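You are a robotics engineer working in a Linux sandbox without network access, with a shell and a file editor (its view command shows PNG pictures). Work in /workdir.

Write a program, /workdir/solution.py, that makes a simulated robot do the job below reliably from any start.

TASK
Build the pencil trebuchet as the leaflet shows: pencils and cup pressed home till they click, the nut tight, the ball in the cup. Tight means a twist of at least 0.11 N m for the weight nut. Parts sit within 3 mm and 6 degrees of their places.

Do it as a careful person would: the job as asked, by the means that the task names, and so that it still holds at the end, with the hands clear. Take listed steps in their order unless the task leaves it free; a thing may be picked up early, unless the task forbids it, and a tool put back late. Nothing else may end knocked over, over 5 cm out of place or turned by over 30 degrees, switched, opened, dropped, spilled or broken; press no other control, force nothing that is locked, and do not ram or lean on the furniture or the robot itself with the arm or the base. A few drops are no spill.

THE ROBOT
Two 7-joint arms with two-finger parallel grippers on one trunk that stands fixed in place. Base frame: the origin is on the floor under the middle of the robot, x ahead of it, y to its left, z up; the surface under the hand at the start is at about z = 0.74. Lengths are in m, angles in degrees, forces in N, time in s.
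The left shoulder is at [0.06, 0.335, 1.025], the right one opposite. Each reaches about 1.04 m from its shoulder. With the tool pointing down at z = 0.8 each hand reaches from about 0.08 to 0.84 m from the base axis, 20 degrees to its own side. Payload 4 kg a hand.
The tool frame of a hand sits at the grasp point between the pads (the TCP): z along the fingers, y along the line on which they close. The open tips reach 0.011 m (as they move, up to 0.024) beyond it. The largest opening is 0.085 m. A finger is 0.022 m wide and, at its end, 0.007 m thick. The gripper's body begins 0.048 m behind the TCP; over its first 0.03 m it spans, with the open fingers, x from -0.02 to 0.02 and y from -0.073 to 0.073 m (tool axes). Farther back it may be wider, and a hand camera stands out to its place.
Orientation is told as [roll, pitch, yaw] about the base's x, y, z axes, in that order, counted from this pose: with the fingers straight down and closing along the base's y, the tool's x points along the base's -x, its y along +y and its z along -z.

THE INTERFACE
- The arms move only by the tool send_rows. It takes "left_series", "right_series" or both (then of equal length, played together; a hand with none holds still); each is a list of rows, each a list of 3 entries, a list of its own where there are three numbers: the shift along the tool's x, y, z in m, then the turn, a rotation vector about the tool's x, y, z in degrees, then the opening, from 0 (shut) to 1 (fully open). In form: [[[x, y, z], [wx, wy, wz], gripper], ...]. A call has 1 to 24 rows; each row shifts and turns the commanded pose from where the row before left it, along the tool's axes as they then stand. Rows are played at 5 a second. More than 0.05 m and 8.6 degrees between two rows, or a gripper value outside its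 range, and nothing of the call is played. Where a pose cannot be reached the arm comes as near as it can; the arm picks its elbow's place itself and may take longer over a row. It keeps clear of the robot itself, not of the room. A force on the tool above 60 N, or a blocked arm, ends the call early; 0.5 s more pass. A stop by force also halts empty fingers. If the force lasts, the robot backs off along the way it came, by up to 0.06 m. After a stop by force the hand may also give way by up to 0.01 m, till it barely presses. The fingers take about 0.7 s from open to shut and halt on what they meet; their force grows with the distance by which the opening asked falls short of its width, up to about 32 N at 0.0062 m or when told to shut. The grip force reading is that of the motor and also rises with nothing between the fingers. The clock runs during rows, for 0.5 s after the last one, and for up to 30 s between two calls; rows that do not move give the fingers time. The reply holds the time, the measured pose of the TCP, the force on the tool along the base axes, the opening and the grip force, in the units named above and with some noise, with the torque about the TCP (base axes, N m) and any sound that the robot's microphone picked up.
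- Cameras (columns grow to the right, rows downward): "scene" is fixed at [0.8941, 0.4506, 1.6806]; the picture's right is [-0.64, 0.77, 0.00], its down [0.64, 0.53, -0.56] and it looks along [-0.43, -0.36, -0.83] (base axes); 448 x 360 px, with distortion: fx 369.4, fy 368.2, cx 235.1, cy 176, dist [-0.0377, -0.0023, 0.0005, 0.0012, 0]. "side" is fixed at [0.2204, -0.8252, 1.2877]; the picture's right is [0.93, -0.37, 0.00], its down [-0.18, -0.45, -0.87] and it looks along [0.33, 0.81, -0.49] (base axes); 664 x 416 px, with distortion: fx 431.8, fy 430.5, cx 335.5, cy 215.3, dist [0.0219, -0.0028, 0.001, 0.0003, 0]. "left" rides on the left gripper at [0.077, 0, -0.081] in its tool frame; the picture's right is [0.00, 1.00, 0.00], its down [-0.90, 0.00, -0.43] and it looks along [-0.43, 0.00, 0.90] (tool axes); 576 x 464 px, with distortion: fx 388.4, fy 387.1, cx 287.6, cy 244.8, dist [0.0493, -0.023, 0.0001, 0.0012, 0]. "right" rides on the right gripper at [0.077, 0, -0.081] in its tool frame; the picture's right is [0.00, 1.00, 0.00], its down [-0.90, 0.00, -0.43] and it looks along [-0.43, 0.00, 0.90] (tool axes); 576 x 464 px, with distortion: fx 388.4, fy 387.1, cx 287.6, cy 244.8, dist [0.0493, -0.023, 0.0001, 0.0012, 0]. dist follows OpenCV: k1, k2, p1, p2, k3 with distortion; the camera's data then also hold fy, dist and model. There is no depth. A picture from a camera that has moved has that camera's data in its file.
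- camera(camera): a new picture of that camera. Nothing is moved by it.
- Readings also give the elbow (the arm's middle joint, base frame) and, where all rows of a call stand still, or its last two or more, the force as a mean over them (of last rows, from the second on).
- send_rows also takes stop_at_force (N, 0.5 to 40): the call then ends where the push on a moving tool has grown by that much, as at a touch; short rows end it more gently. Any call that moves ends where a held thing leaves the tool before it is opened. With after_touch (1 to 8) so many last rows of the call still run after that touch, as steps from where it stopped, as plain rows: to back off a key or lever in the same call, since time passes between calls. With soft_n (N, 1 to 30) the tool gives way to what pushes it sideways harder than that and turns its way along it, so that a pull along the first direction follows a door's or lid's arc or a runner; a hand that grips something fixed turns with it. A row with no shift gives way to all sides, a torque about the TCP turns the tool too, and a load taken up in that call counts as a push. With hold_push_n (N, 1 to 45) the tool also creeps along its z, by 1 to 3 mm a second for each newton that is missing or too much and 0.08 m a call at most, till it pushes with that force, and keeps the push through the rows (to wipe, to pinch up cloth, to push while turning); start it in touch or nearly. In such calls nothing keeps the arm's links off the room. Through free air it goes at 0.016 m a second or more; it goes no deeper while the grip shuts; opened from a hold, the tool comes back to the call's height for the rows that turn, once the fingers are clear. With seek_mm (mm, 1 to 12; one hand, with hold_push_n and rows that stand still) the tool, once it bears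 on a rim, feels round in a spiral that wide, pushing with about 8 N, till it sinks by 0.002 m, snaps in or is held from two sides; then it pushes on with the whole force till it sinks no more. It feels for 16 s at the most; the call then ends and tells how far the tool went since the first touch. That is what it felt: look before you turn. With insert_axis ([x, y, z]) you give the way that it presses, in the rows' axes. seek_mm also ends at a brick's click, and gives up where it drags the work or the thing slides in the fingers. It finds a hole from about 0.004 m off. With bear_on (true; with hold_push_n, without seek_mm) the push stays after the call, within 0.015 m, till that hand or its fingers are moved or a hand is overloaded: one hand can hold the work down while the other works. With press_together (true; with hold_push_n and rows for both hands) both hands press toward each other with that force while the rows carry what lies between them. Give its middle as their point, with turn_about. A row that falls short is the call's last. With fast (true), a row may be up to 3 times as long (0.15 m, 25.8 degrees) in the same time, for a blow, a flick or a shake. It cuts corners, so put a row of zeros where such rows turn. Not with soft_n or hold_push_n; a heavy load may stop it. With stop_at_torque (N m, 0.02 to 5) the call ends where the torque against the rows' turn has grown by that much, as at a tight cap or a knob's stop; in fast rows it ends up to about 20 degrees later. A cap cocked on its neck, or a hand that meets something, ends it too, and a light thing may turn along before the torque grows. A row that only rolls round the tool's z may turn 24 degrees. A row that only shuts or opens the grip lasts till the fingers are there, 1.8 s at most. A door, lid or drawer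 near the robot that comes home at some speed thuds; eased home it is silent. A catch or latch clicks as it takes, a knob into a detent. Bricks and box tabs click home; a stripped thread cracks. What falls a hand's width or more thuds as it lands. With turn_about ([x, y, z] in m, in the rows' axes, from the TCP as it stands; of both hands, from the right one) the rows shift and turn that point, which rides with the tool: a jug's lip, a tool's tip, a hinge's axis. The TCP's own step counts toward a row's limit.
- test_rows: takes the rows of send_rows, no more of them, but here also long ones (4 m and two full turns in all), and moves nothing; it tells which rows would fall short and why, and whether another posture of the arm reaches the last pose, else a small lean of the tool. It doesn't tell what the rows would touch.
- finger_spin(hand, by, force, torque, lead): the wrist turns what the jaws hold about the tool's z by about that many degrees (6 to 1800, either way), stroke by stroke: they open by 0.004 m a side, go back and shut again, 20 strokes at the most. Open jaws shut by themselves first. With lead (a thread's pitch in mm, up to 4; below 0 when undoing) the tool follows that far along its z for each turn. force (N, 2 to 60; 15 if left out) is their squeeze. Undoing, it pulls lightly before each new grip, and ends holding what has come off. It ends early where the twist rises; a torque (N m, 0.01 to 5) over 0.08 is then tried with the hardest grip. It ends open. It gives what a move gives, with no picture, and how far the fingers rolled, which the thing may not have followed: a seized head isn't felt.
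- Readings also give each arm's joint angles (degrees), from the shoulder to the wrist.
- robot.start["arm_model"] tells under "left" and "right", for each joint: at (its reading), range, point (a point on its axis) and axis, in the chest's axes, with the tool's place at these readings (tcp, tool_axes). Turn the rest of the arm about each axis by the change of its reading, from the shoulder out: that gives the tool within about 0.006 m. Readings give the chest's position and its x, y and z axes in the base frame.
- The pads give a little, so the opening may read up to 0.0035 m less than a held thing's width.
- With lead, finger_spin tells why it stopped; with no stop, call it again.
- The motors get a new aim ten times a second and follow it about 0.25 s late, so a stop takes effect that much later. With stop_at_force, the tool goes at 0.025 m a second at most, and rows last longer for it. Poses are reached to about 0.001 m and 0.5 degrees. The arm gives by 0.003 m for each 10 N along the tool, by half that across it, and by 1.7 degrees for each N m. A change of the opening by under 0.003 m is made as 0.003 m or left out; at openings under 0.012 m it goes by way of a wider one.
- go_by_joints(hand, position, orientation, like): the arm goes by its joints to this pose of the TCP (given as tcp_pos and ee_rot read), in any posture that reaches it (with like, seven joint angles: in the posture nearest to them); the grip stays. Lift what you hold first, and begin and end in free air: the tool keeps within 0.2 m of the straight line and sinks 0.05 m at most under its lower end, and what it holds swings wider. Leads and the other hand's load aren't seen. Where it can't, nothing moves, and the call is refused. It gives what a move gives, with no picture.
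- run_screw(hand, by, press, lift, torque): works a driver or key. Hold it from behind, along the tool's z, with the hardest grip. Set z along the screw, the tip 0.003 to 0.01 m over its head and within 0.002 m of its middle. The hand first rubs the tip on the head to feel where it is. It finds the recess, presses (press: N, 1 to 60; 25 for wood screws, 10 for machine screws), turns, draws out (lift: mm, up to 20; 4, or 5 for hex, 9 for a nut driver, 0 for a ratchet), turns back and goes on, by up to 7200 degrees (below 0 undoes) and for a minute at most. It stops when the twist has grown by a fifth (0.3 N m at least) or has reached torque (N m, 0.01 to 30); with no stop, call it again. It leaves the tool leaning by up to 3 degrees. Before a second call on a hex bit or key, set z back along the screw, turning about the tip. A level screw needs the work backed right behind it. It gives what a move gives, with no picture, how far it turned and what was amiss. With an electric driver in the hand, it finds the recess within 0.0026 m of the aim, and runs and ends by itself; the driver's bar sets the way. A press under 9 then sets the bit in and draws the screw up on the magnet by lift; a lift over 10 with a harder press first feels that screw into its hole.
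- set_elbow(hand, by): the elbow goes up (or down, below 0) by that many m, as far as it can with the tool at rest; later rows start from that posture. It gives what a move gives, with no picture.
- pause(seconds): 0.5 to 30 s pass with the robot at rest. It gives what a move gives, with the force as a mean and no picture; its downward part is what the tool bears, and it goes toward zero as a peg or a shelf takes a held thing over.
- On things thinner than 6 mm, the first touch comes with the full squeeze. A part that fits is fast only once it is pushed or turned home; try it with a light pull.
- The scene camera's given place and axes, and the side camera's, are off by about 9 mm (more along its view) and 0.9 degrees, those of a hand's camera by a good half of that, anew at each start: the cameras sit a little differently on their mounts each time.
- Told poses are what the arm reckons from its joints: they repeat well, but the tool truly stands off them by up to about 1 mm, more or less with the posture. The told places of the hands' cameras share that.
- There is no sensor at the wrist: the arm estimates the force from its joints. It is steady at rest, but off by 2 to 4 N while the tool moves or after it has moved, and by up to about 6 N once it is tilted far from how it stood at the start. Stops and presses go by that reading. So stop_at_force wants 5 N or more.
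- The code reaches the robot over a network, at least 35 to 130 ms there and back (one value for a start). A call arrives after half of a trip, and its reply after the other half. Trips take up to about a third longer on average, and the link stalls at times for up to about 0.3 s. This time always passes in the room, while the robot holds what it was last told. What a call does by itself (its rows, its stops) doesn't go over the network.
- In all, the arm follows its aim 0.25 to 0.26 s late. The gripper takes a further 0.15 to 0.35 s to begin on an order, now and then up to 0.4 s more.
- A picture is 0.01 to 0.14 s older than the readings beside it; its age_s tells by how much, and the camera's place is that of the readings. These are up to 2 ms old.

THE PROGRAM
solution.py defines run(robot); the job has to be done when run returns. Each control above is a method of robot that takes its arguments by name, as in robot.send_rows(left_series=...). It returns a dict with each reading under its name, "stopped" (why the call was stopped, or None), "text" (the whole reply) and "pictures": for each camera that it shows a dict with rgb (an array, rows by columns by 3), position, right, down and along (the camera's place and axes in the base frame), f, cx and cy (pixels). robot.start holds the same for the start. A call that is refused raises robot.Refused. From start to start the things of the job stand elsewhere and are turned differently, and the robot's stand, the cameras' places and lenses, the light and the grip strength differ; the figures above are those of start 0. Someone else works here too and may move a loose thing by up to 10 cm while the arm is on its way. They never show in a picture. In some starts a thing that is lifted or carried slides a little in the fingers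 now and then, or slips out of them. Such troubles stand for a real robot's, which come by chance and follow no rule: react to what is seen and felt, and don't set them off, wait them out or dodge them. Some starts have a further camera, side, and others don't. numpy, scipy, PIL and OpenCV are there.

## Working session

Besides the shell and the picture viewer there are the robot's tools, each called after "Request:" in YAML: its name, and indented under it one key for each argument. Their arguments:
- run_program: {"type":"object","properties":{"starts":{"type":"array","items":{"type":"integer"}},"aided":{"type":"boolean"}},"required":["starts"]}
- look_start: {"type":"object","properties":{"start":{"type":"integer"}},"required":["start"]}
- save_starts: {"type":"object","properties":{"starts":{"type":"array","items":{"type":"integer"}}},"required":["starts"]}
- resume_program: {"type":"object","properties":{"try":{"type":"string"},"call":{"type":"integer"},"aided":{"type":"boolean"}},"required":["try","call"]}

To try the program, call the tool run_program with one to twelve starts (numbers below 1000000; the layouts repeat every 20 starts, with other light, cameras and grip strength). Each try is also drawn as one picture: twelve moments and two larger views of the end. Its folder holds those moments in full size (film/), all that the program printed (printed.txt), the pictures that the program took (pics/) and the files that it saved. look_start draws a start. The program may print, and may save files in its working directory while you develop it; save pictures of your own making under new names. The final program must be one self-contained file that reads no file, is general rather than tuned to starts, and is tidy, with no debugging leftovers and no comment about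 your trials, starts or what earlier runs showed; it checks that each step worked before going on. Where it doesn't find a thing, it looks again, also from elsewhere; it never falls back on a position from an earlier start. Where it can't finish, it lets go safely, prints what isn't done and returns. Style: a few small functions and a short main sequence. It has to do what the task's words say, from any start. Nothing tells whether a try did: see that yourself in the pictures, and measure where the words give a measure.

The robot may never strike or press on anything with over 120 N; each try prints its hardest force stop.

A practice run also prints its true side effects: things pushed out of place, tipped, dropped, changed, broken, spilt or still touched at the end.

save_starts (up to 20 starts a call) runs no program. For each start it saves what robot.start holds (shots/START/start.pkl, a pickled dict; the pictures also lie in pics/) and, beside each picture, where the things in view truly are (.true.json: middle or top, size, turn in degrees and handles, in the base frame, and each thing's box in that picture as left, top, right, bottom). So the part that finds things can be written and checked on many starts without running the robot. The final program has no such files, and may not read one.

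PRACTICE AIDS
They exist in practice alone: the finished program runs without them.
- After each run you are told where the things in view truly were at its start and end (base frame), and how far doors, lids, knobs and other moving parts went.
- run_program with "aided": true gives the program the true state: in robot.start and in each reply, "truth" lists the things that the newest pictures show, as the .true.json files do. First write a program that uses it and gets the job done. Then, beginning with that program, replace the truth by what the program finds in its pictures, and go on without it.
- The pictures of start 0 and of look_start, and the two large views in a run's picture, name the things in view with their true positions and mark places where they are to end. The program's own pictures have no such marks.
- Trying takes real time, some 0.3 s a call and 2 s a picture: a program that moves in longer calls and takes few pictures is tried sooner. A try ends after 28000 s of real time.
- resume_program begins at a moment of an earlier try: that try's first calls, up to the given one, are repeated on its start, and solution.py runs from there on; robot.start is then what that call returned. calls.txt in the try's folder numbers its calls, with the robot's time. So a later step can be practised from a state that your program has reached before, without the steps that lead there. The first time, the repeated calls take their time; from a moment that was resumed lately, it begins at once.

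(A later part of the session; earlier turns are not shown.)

```bash
cd /workdir; cat dev/survey0.py; cat dev/off.py; cat dev/t_det.py; cat dev/t_fix.py; cat dev/mont.py; cat dev/common.py
```

```text
import pickle, os, time
DOWN = np.diag([-1.0, 1.0, -1.0, 1.0])
MOUNT = at(77, 0, -81) @ turn(Y, -25.4) @ turn(Z, 90)
class Hand:
    def __init__(self, robot, name):
        self.robot, self.name = robot, name
        self.side = 1 if name == 'left' else -1
        self.shoulder = np.array([60, 335 * self.side, 1025.0])
        self.read(robot.start); self.aim = self.pose; self.n = 0
    def read(self, reply):
        roll, pitch, yaw = reply[self.name + '_ee_rot']
        self.pose = shift(np.multiply(reply[self.name + '_tcp_pos'], 1000)) @ turn(Z, yaw) @ turn(Y, pitch) @ turn(X, roll) @ DOWN
        self.width = reply[self.name + '_grip_width'] * 1000; self.q = reply[self.name + '_joint angles']
        return reply
    def joints(self, T):
        z = T[..., :3, 2]; d = T[..., :3, 3] - 310 * z - self.shoulder; L = np.linalg.norm(d, axis=-1, keepdims=True); u = d / L
        a = np.minimum((421**2 - 314**2 + L * L) / (2 * L), 421)
        f = unit(d - a * u - np.sqrt(421**2 - a * a) * unit(Z - u[..., 2:] * u))
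        return L[..., 0], angle(f, z), np.degrees(np.arctan2(np.sum(f * T[..., :3, 1], -1), np.sum(f * T[..., :3, 0], -1)))
    def strain(self, T):
        L, bend, roll = self.joints(T)
        return np.max([(L - 660) / 60, (340 - L) / 60, (bend - 92) / 20, (22 - bend) / 15, (abs(roll) - 145) / 25, (T[..., 1, 3] - 310 * T[..., 1, 2] - 440) / 30, (T[..., 1, 3] - 420) / 20, 0 * L], 0)
    def line(self, A, B):
        swing = A[:3, :3].T @ unit(np.cross(A[:3, 2], B[:3, 2])) * angle(A[:3, 2], B[:3, 2])
        twist = rotvec(inv(A @ turn(swing)) @ B)[2]; out = []
        for tw in (twist, twist - 360 * np.sign(twist)):
            n = int(np.ceil(max(1e-6, apart(A, B) / 40, np.hypot(np.linalg.norm(swing), tw) / 8))); k = np.arange(n + 1) / n
            P = shift(np.outer(k, B[:3, 3] - A[:3, 3])) @ A @ turn(swing, k) @ turn(Z, tw * k)
            out.append((max(178, np.abs(np.unwrap(self.joints(P)[2], period=360)).max()) + n * 0.01, P[1:]))
        return min(out, key=lambda o: o[0])[1]
    def play(self, poses):
        for i in range(0, len(poses), 24):
            rows = []
            for T in poses[i:i + 24]:
                D = inv(self.aim) @ T; self.aim = T
                rows.append([(D[:3, 3] / 1000).tolist(), rotvec(D).tolist(), 1.0])
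            r = self.read(self.robot.send_rows(**{self.name + '_series': rows}))
            if r['stopped'] or 'out of reach' in r['text']:
                print('SHORT', self.name, self.aim[:3, 3].round(), r['stopped'], [l[40:] for l in r['text'].split('\n') if 'reach' in l]); self.aim = self.pose; return
    def shot(self, tag):
        self.read(self.robot.pause(seconds=0.5))
        pic = dict(self.robot.camera(camera=self.name)['pictures'][self.name]); name = f'{tag}_{self.name}_{self.n:02d}'; self.n += 1
        cv2.imwrite(name + '.png', pic.pop('rgb')[..., ::-1]); pic.update(pose=self.pose, width=self.width, q=self.q, hand=self.name)
        pickle.dump(pic, open(name + '.pkl', 'wb'))
def run(robot):
    t = time.time(); a = np.random.rand(600, 600); [a @ a for _ in range(10)]
    #print('cpus', os.cpu_count(), os.getcwd(), os.path.exists('/workdir/dev/vis1.py'), round(time.time() - t, 2), os.uname().nodename)
    pickle.dump(robot.start['truth'], open('truth.pkl', 'wb'))
    hands = [Hand(robot, n) for n in ('left', 'right')]
    L, R = hands
    R.play(R.line(R.aim, at(z=1100 - R.aim[2, 3]) @ R.aim))
    L.play(L.line(L.aim, at(z=1100 - L.aim[2, 3]) @ L.aim))
    park = lambda h: h.play(h.line(h.aim, at(240, 410 * h.side, 1100) @ turn(Z, 100 * h.side) @ DOWN))
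    park(R)
    base = np.array([t for t in robot.start['truth'] if t['name'] == 'trebuchet base'][0]['centre']) * 1000 + [0, -5, 11]
    for h in hands:
        for x, y in [(330, 30), (330, 260), (330, 470), (660, 470), (660, 260), (660, 30)]:
            P = combine(at(x, y * h.side, TABLE), turn(Z, np.arange(0, 360, 15)), turn(Y, np.arange(0, 31, 5)), turn(X, [-15, 0, 15]), DOWN @ turn(Y, -25.4) @ turn(Z, 90) @ at(z=-430) @ inv(MOUNT))
            cost = 3 * h.strain(P) + angle((P @ MOUNT)[:, :3, 2], -Z) / 15 + abs(h.joints(P)[2] - h.joints(h.aim)[2]) / 200 + 10 * (P[:, 2, 3] < 1030)
            h.play(h.line(h.aim, P[cost.argmin()])); h.shot('survey')
        used = []
        for roll, d in [(0, 250), (80, 170), (150, 240), (0, 170), (-80, 240), (-150, 170)]:
            P = combine(shift(base), turn(Z, np.arange(0, 360, 15)), turn(Y, np.arange(-20, 31, 10)), turn(X, [-15, 0, 15]), DOWN @ turn(Y, -25.4) @ turn(Z, 90) @ at(z=-d) @ inv(MOUNT))
            new = np.min([angle(P[:, :3, 2], U[:3, 2]) + 0.5 * angle((P @ MOUNT)[:, :3, 2], (U @ MOUNT)[:3, 2]) for U in used + [DOWN]], 0)
            cost = 4 * h.strain(P) + abs(h.joints(P)[2] + roll * h.side) / 30 - new / 30 + np.maximum(angle((P @ MOUNT)[:, :3, 2], -Z) - 35, 0) / 5
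            T = P[cost.argmin()]; used.append(T)
            if T[2, 3] < h.aim[2, 3] - 100:
                h.play(h.line(h.aim, at(z=100) @ T))
            h.play(h.line(h.aim, T)); h.shot('cal')
        h.play(h.line(h.aim, at(-50, 0, 1050 - h.aim[2, 3]) @ h.aim))
        park(h)
from common import *
import types
def build(*names):
    m=types.ModuleType('S'); src=''.join(open(f'/workdir/src/{n}.py').read() for n in names)
    open('/tmp/S_%d.py'%os.getpid(),'w').write(src); exec(compile(src,'/tmp/S_%d.py'%os.getpid(),'exec'),m.__dict__); return m
class FakeHand:
    def __init__(s,name,mount): s.name=name; s.mount=mount
def views(S,run,tag='',hands=None,mm=1):
    M=S.at(77,0,-81)@S.turn(S.Y,-25.4)@S.turn(S.Z,90)
    hands=hands or {n:FakeHand(n,M) for n in('left','right')}; V=[]
    for f in sorted(glob.glob(f'/workdir/runs/{run}/{tag}*.pkl')):
        if not os.path.exists(f[:-4]+'.png'): continue
        p=loadpic(f); h=hands[p['hand']]; h.pose=p['pose'].copy(); h.pose[:3,3]*=mm; h.width=p['width']*mm; v=S.View(p,h); v.name=os.path.basename(f)[:-4]; V.append(v)
    return V,hands
def draw(S,v,items,scale=2,crop=None,text=None):
    im=cv2.resize(v.rgb[...,::-1],None,fx=scale,fy=scale,interpolation=cv2.INTER_CUBIC); al=[]
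    for sh,T,*name in items:
        _,uv,_=v.outline(sh,T); al.append(uv)
        for p in (uv+.5)*scale-.5: cv2.circle(im,tuple(np.round(p*16).astype(int)),10,(255,0,255),-1,cv2.LINE_AA,4)
        if name and len(uv): cv2.putText(im,name[0],tuple((uv.max(0)*scale).astype(int)),0,0.45,(0,0,255),1)
    if crop:
        al=np.concatenate(al); c=((al.min(0)+al.max(0))/2*scale).astype(int) if len(al) else np.array([0,0])
        im=cv2.copyMakeBorder(im,crop,crop,crop,crop,0)[c[1]+crop//2:c[1]+crop//2+crop,c[0]+crop//2:c[0]+crop//2+crop].copy()
    if text: cv2.putText(im,text,(3,14),0,0.5,(0,255,255),1)
    return im
def truth(run): return pickle.load(open(f'/workdir/runs/{run}/truth.pkl','rb'))
def dims(S,name,build,d0,sets,ps=(3,3,1,.3,.3,2),ds=1.0,reaches=(8,6,4,3,2,2,2),crop=200,scale=3):
    """sets: list of (T, views); shared dimensions"""
    keys=list(d0); cache={}; n=len(sets)
    sets=[(S.refine(V,build(**d0),T,ps,reaches[:4])[0],V) for T,V in sets]
    def model(x):
        k=tuple(x[6*n:])
        if k not in cache: cache[k]=build(**{k:d0[k]+x[6*n+i] for i,k in enumerate(keys)})
        return [(v,cache[k],S.shift(T[:3,3])@S.nudge(x[6*j:6*j+6])@S.shift(-T[:3,3])@T) for j,(T,V) in enumerate(sets) for v in V]
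    from scipy.spatial import cKDTree
    sg=np.array(list(ps)*n+list(np.broadcast_to(ds,len(keys))),float); x=np.zeros(len(sg)); E=np.eye(len(sg))
    for reach in list(reaches[2:])+[2,2]:
        M=[]
        for v,sh,T in model(x*sg):
            P,uv,nn,w=v.match(sh,T,reach); M.append((cKDTree(sh.edges[:,0]).query(P)[1],uv,nn,w,len(sh.edges)))
        w0=np.concatenate([m[3] for m in M])
        def res(x): return np.concatenate([np.sum((v.project(S.apply(T,sh.edges[np.minimum(m[0],len(sh.edges)-1),0]))-m[1])*m[2],1) for (v,sh,T),m in zip(model(x*sg),M)])
        r=res(x); J=np.stack([(res(x+1e-5*e)-r)/1e-5 for e in E],1); J[:,np.abs(J).max(0)>1e3]=0; dx=0*x
        for _ in range(6):
            w=.25*w0/(1+((r+J@dx)/(.3*reach))**2); dx=-np.linalg.solve(J.T*w@J+E,J.T*w@r+x)
        x+=dx
    q=np.mean(w0*np.exp(-(r+J@dx)**2)); x=x*sg
    print(name,'q',round(q,2),{k:round(float(d0[k]+x[6*n+i]),1) for i,k in enumerate(keys)},[(T[:3,3]+x[6*j:6*j+3]).round(1).tolist() for j,(T,V) in enumerate(sets)][:3])
    return [draw(S,v,[(sh,T)],scale,crop) for v,sh,T in model(x)]
def calviews(S,s,tag=''):
    M,W=pickle.load(open('/workdir/dev/fix.pkl','rb'))[s]
    return views(S,f'011_start{s}',tag,{n:FakeHand(n,m) for n,m in M.items()})[0],W
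from off import *
S=build('a_geom','b_parts','c_vision','d_find'); I=[]
for s in [int(a) for a in sys.argv[1:]]:
    V,W=calviews(S,s); t0=time.time(); tr=truth(f'011_start{s}')
    for n in('left','right'): S.calibrate([v.hand for v in V if n in v.name][0],[v for v in V if n in v.name],W['base'])
    V=[v for v in V if 'survey' in v.name]
    things=[S.Thing(k,T,True) for k,T in W.items()]; Hs=S.Heights(things,700)
    for v in V: v.covers=[(things[3].shape,things[3].pose)]
    G={v.name:v.grain(1.5) for v in V}; mid=(W['left tray'][:3,3]+W['right tray'][:3,3])/2; out=[]
    for kind in('grip','block','weight','nut','cup','ball'):
        tried=[]
        for v in V:
            for uv in S.clues(v,kind):
                p=v.on_level(uv[None],752)[0]
                if not(-205<p[0]-mid[0]<360 and -560<p[1]-mid[1]<620) or not v.shows(p[None])[0] or Hs.under(p)>780: continue
                p=v.on_level(uv[None],Hs.under(p)+(12 if kind in('grip','block') else 9))[0]
                if any(np.linalg.norm(p-q)<r for q,r in tried): continue
                Vs=sorted([w for w in V if w.shows(p[None])[0]],key=lambda w:np.linalg.norm(w.pose[:3,3]-p))[:3]
                if not Vs: continue
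                T,m=S.recognise(Vs,[G[w.name] for w in Vs],kind,p,Hs); th=S.Thing(kind,T); tried.append((p,8))
                if m>.35: tried.append((th.middle,th.shape.radius+3))
                if m>.25:
                    d=[(np.linalg.norm(np.array(t['centre'])*1000-th.middle),t['tilt']) for t in tr if kind in t['name']]
                    out.append(f"{kind} {m:.2f} t{S.angle(T[:3,2],S.Z):.0f}"+(f" e{min(d)[0]:.0f}/{min(d)[1]}" if d else f' {th.middle[:2].round()}'))
                    if kind in('nut','cup') or min(d)[0]>3 or m<.55: I.append(draw(S,Vs[0],[(th.shape,T)],2,130,f'{s} {kind} {m:.2f}'))
    print(s,round(time.time()-t0,1),' | '.join(out))
mont(I,'/workdir/pics/m1.png',13)
from off import *
S=build('a_geom','b_parts','c_vision','d_find'); I=[]; out={}
for s in (20,21,22,23,28,30,31,32,36):
    run=f'011_start{s}'; V,H=views(S,run); t0=time.time()
    sv=[v for v in V if v.name.startswith('survey')]
    B=[S.find_base(v) for v in sv]; print([round(S.rotvec(b)[2]) for b in B if b is not None],end=''); base=[b for b in B if b is not None][0]
    tb=[t for t in truth(run) if t['name']=='trebuchet base'][0]
    line=f"{s} found {sum(b is not None for b in B)} true {np.array(tb['centre'])*1000} {tb['yaw']}"
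    for n,h in H.items():
        b=S.calibrate(h,[v for v in V if n in v.name],base); line+=f" | {b[:3,3].round(1)} {S.rotvec(b)[2]:.1f} rms {h.rms:.2f} {h.cal[:6].round(1)}"
    print(line); t1=time.time(); W={'base':b}
    for name,g,hx,hy in [('left tray',S.at(-15,275,-13),70,70),('right tray',S.at(-15,-275,-13),70,70),('leaflet',S.at(200,20,-22),90,90)]:
        T,m=S.find_fixture(sv,S.SHAPES[name],S.shift(b[:3,3])@g,hx,hy); W[name]=T; print('   ',name,T[:3,3].round(1),S.rotvec(T)[2].round(1),round(m,2),end='')
    print('   t',round(t1-t0,1),round(time.time()-t1,1))
    out[s]=({n:h.mount for n,h in H.items()},W)
    if s in(20,23,32): I+=[draw(S,v,[(S.SHAPES[k],T) for k,T in W.items()],1) for v in sv if v.name[-2:] in('04','05')][:3]
mont(I,'/workdir/pics/m1.png',3); pickle.dump(out,open('fix.pkl','wb'))
import sys, cv2, numpy as np
def mont(files, out, cols=2, scale=1.0, rot=False):
    ims=[]
    for f in files:
        im=cv2.imread(f) if isinstance(f,str) else f
        if rot: im=im[::-1,::-1].copy()
        if scale!=1: im=cv2.resize(im,None,fx=scale,fy=scale,interpolation=cv2.INTER_CUBIC if scale>1 else cv2.INTER_AREA)
        im=im.copy()
        if isinstance(f,str): cv2.putText(im,f.split('/')[-1][:-4],(3,14),0,0.5,(0,255,255),1)
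        ims.append(im)
    h=max(i.shape[0] for i in ims); w=max(i.shape[1] for i in ims)
    rows=(len(ims)+cols-1)//cols
    M=np.zeros((rows*h,cols*w,3),np.uint8)
    for k,im in enumerate(ims): M[k//cols*h:k//cols*h+im.shape[0],k%cols*w:k%cols*w+im.shape[1]]=im
    cv2.imwrite(out,M)
if __name__=='__main__':
    a=sys.argv[1:]
    mont(a[4:],a[0],int(a[1]),float(a[2]),a[3]=='r')
import sys,pickle,glob,json,os,time
sys.path.insert(0,'/workdir'); sys.path.insert(0,'/workdir/dev')
import numpy as np, cv2
from mont import mont
np.set_printoptions(suppress=True,linewidth=160,precision=2)
def fk(side,q):
    from scipy.spatial.transform import Rotation as Ro
    m=pickle.load(open('/workdir/shots/0/start.pkl','rb'))['arm_model'][side]
    P=np.array(m['point']+[m['tcp']],float); A=np.array(m['axis'],float)
    for i in range(7):
        R=Ro.from_rotvec(A[i]*(q[i]-m['at'][i]),degrees=True)
        P[i+1:]=R.apply(P[i+1:]-P[i])+P[i]
        if i<6: A[i+1:]=R.apply(A[i+1:])
    return (P+[0,0,1.0248])*1000
def loadpic(f):
    p=pickle.load(open(f,'rb')); p['rgb']=np.ascontiguousarray(cv2.imread(f[:-4]+'.png')[...,::-1]); return p
```

View /workdir/start0/pics/000_scene.png

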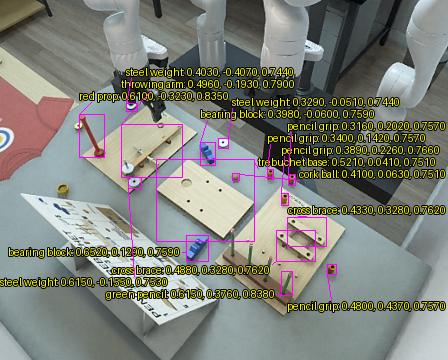

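```bash
cd /workdir; ls pics runs runs/011_start20 shots/0 shots/0/pics; cat shots/20/pics/000_scene.true.json | head -c 5000
```

```text
pics:
leaflet.png
m1.png
m2.png

runs:
002_start0
003_start0
004_start0
006_start1
006_start2
006_start3
006_start4
008_start0
008_start5
009_start0
010_start20
011_start20
011_start21
011_start22
011_start23
011_start24
011_start28
011_start30
011_start31
011_start32
011_start36
012_start22

runs/011_start20:
cal_left_06.pkl
cal_left_06.png
cal_left_07.pkl
cal_left_07.png
cal_left_08.pkl
cal_left_08.png
cal_left_09.pkl
cal_left_09.png
cal_left_10.pkl
cal_left_10.png
cal_left_11.pkl
cal_left_11.png
cal_right_06.pkl
cal_right_06.png
cal_right_07.pkl
cal_right_07.png
cal_right_08.pkl
cal_right_08.png
cal_right_09.pkl
cal_right_09.png
cal_right_10.pkl
cal_right_10.png
cal_right_11.pkl
cal_right_11.png
calls.txt
film
film.png
pics
printed.txt
solution.py
survey_left_00.pkl
survey_left_00.png
survey_left_01.pkl
survey_left_01.png
survey_left_02.pkl
survey_left_02.png
survey_left_03.pkl
survey_left_03.png
survey_left_04.pkl
survey_left_04.png
survey_left_05.pkl
survey_left_05.png
survey_right_00.pkl
survey_right_00.png
survey_right_01.pkl
survey_right_01.png
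survey_right_02.pkl
survey_right_02.png
survey_right_03.pkl
survey_right_03.png
survey_right_04.pkl
survey_right_04.png
survey_right_05.pkl
survey_right_05.png
truth.pkl

shots/0:
pics
start.pkl

shots/0/pics:
000_left.json
000_left.png
000_left.true.json
000_right.json
000_right.png
000_right.true.json
000_scene.json
000_scene.png
000_scene.true.json
000_side.json
000_side.png
000_side.true.json
{"time_s": 0.0, "things": [{"name": "trebuchet base", "centre": [0.521, 0.041, 0.751], "size": [0.25, 0.14, 0.022], "yaw": -89.0, "tilt": 0, "foot_top_z": [0.74, 0.762], "box": [162, 154, 244, 216]}, {"name": "pencil grip", "centre": [0.389, 0.226, 0.766], "size": [0.016, 0.015, 0.034], "yaw": -56.0, "tilt": 0, "foot_top_z": [0.749, 0.783], "box": [134, 158, 140, 169]}, {"name": "pencil grip", "centre": [0.34, 0.142, 0.757], "size": [0.016, 0.015, 0.034], "yaw": 161.0, "tilt": 0, "foot_top_z": [0.74, 0.774], "box": [130, 179, 137, 191]}, {"name": "pencil grip", "centre": [0.316, 0.202, 0.757], "size": [0.016, 0.015, 0.034], "yaw": 176.0, "tilt": 0, "foot_top_z": [0.74, 0.774], "box": [115, 172, 122, 183]}, {"name": "pencil grip", "centre": [0.48, 0.436, 0.757], "size": [0.016, 0.015, 0.034], "yaw": 170.0, "tilt": 0, "foot_top_z": [0.74, 0.774], "box": [135, 126, 141, 136]}, {"name": "cross brace", "centre": [0.488, 0.328, 0.762], "size": [0.02, 0.11, 0.011], "yaw": 0.0, "tilt": 0, "foot_top_z": [0.757, 0.768], "box": [143, 133, 161, 150]}, {"name": "bearing block", "centre": [0.652, 0.129, 0.759], "size": [0.07, 0.018, 0.039], "yaw": 4.0, "tilt": 0, "foot_top_z": [0.74, 0.779], "box": [211, 146, 230, 162]}, {"name": "cross brace", "centre": [0.433, 0.328, 0.762], "size": [0.02, 0.11, 0.011], "yaw": 0.0, "tilt": 0, "foot_top_z": [0.757, 0.768], "box": [128, 137, 147, 155]}, {"name":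 "bearing block", "centre": [0.397, -0.06, 0.759], "size": [0.07, 0.018, 0.039], "yaw": 68.0, "tilt": 0, "foot_top_z": [0.74, 0.779], "box": [177, 204, 187, 229]}, {"name": "red prop", "centre": [0.61, -0.323, 0.835], "size": [0.028, 0.028, 0.172], "yaw": -90.0, "tilt": 0, "foot_top_z": [0.749, 0.921], "box": [300, 190, 319, 246]}, {"name": "throwing arm", "centre": [0.496, -0.193, 0.79], "size": [0.248, 0.11, 0.06], "yaw": 0.0, "tilt": 0, "foot_top_z": [0.76, 0.82], "box": [198, 196, 278, 249]}, {"name": "steel weight", "centre": [0.403, -0.407, 0.744], "size": [0.034, 0.032, 0.009], "yaw": 69.0, "tilt": 0, "foot_top_z": [0.74, 0.749], "box": [255, 303, 271, 319]}, {"name": "steel weight", "centre": [0.615, -0.155, 0.753], "size": [0.034, 0.032, 0.009], "yaw": 89.0, "tilt": 0, "foot_top_z": [0.749, 0.758], "box": [259, 199, 270, 209]}, {"name": "steel weight", "centre": [0.329, -0.051, 0.744], "size": [0.034, 0.032, 0.009], "yaw": -77.0, "tilt": 0, "foot_top_z": [0.74, 0.749], "box": [152, 221, 165, 232]}, {"name": "cork ball", "centre": [0.41, 0.063, 0.751], "size": [0.022, 0.022, 0.022], "yaw": 79.0, "tilt": 0, "foot_top_z": [0.74, 0.762], "box": [162, 188, 169, 195]}, {"name": "green pencil", "centre": [0.615, 0.376, 0.838], "size": [0.008, 0.007, 0.175], "yaw": -90.0, "tilt": 0, "foot_top_z": [0.751, 0.926], "box": [172, 90, 177, 123]}]}
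```

View /workdir/pics/leaflet.png

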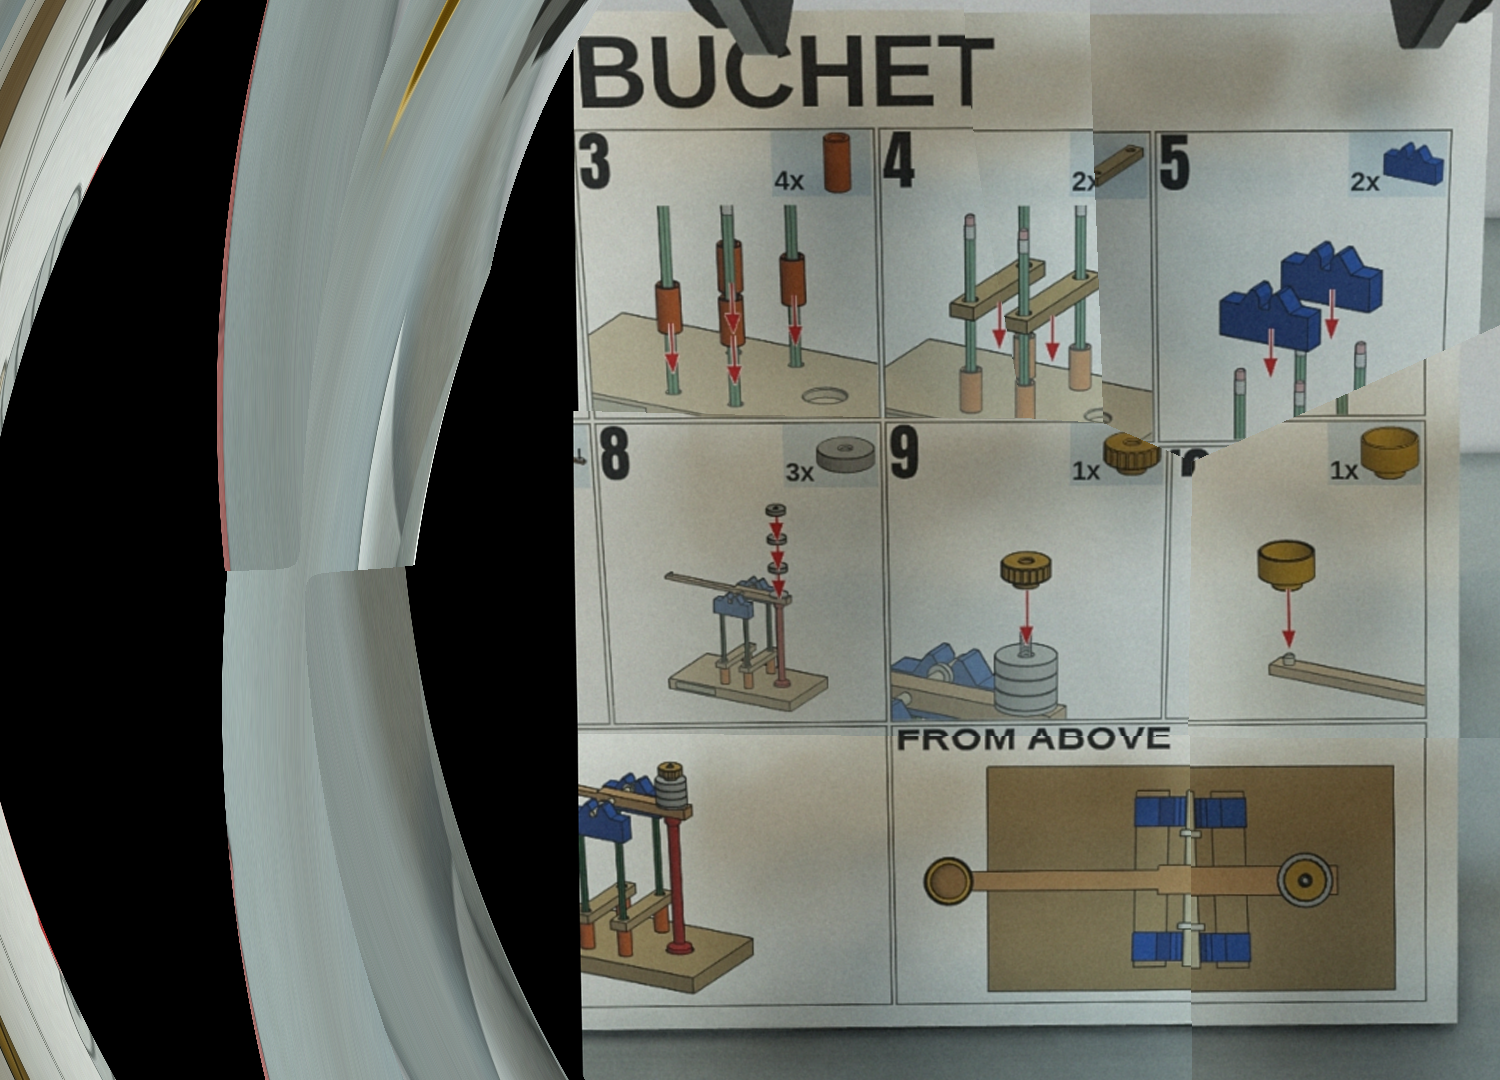

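```bash
cd /workdir; python3 dev/mont.py pics/m1.png 3 1 n runs/011_start20/survey_*.png; cat runs/011_start20/printed.txt | tail -40; head -20 runs/011_start20/calls.txt
```

```text
1 1.1 s send_rows
2 2.1 s send_rows
3 5.2 s send_rows
4 7.0 s send_rows
5 8.0 s pause
6 8.0 s camera
7 10.0 s send_rows
8 11.1 s pause
9 11.1 s camera
10 13.3 s send_rows
11 14.3 s pause
12 14.4 s camera
13 17.9 s send_rows
14 19.0 s pause
15 19.1 s camera
16 20.8 s send_rows
17 21.9 s pause
18 21.9 s camera
19 24.0 s send_rows
20 25.1 s pause
```

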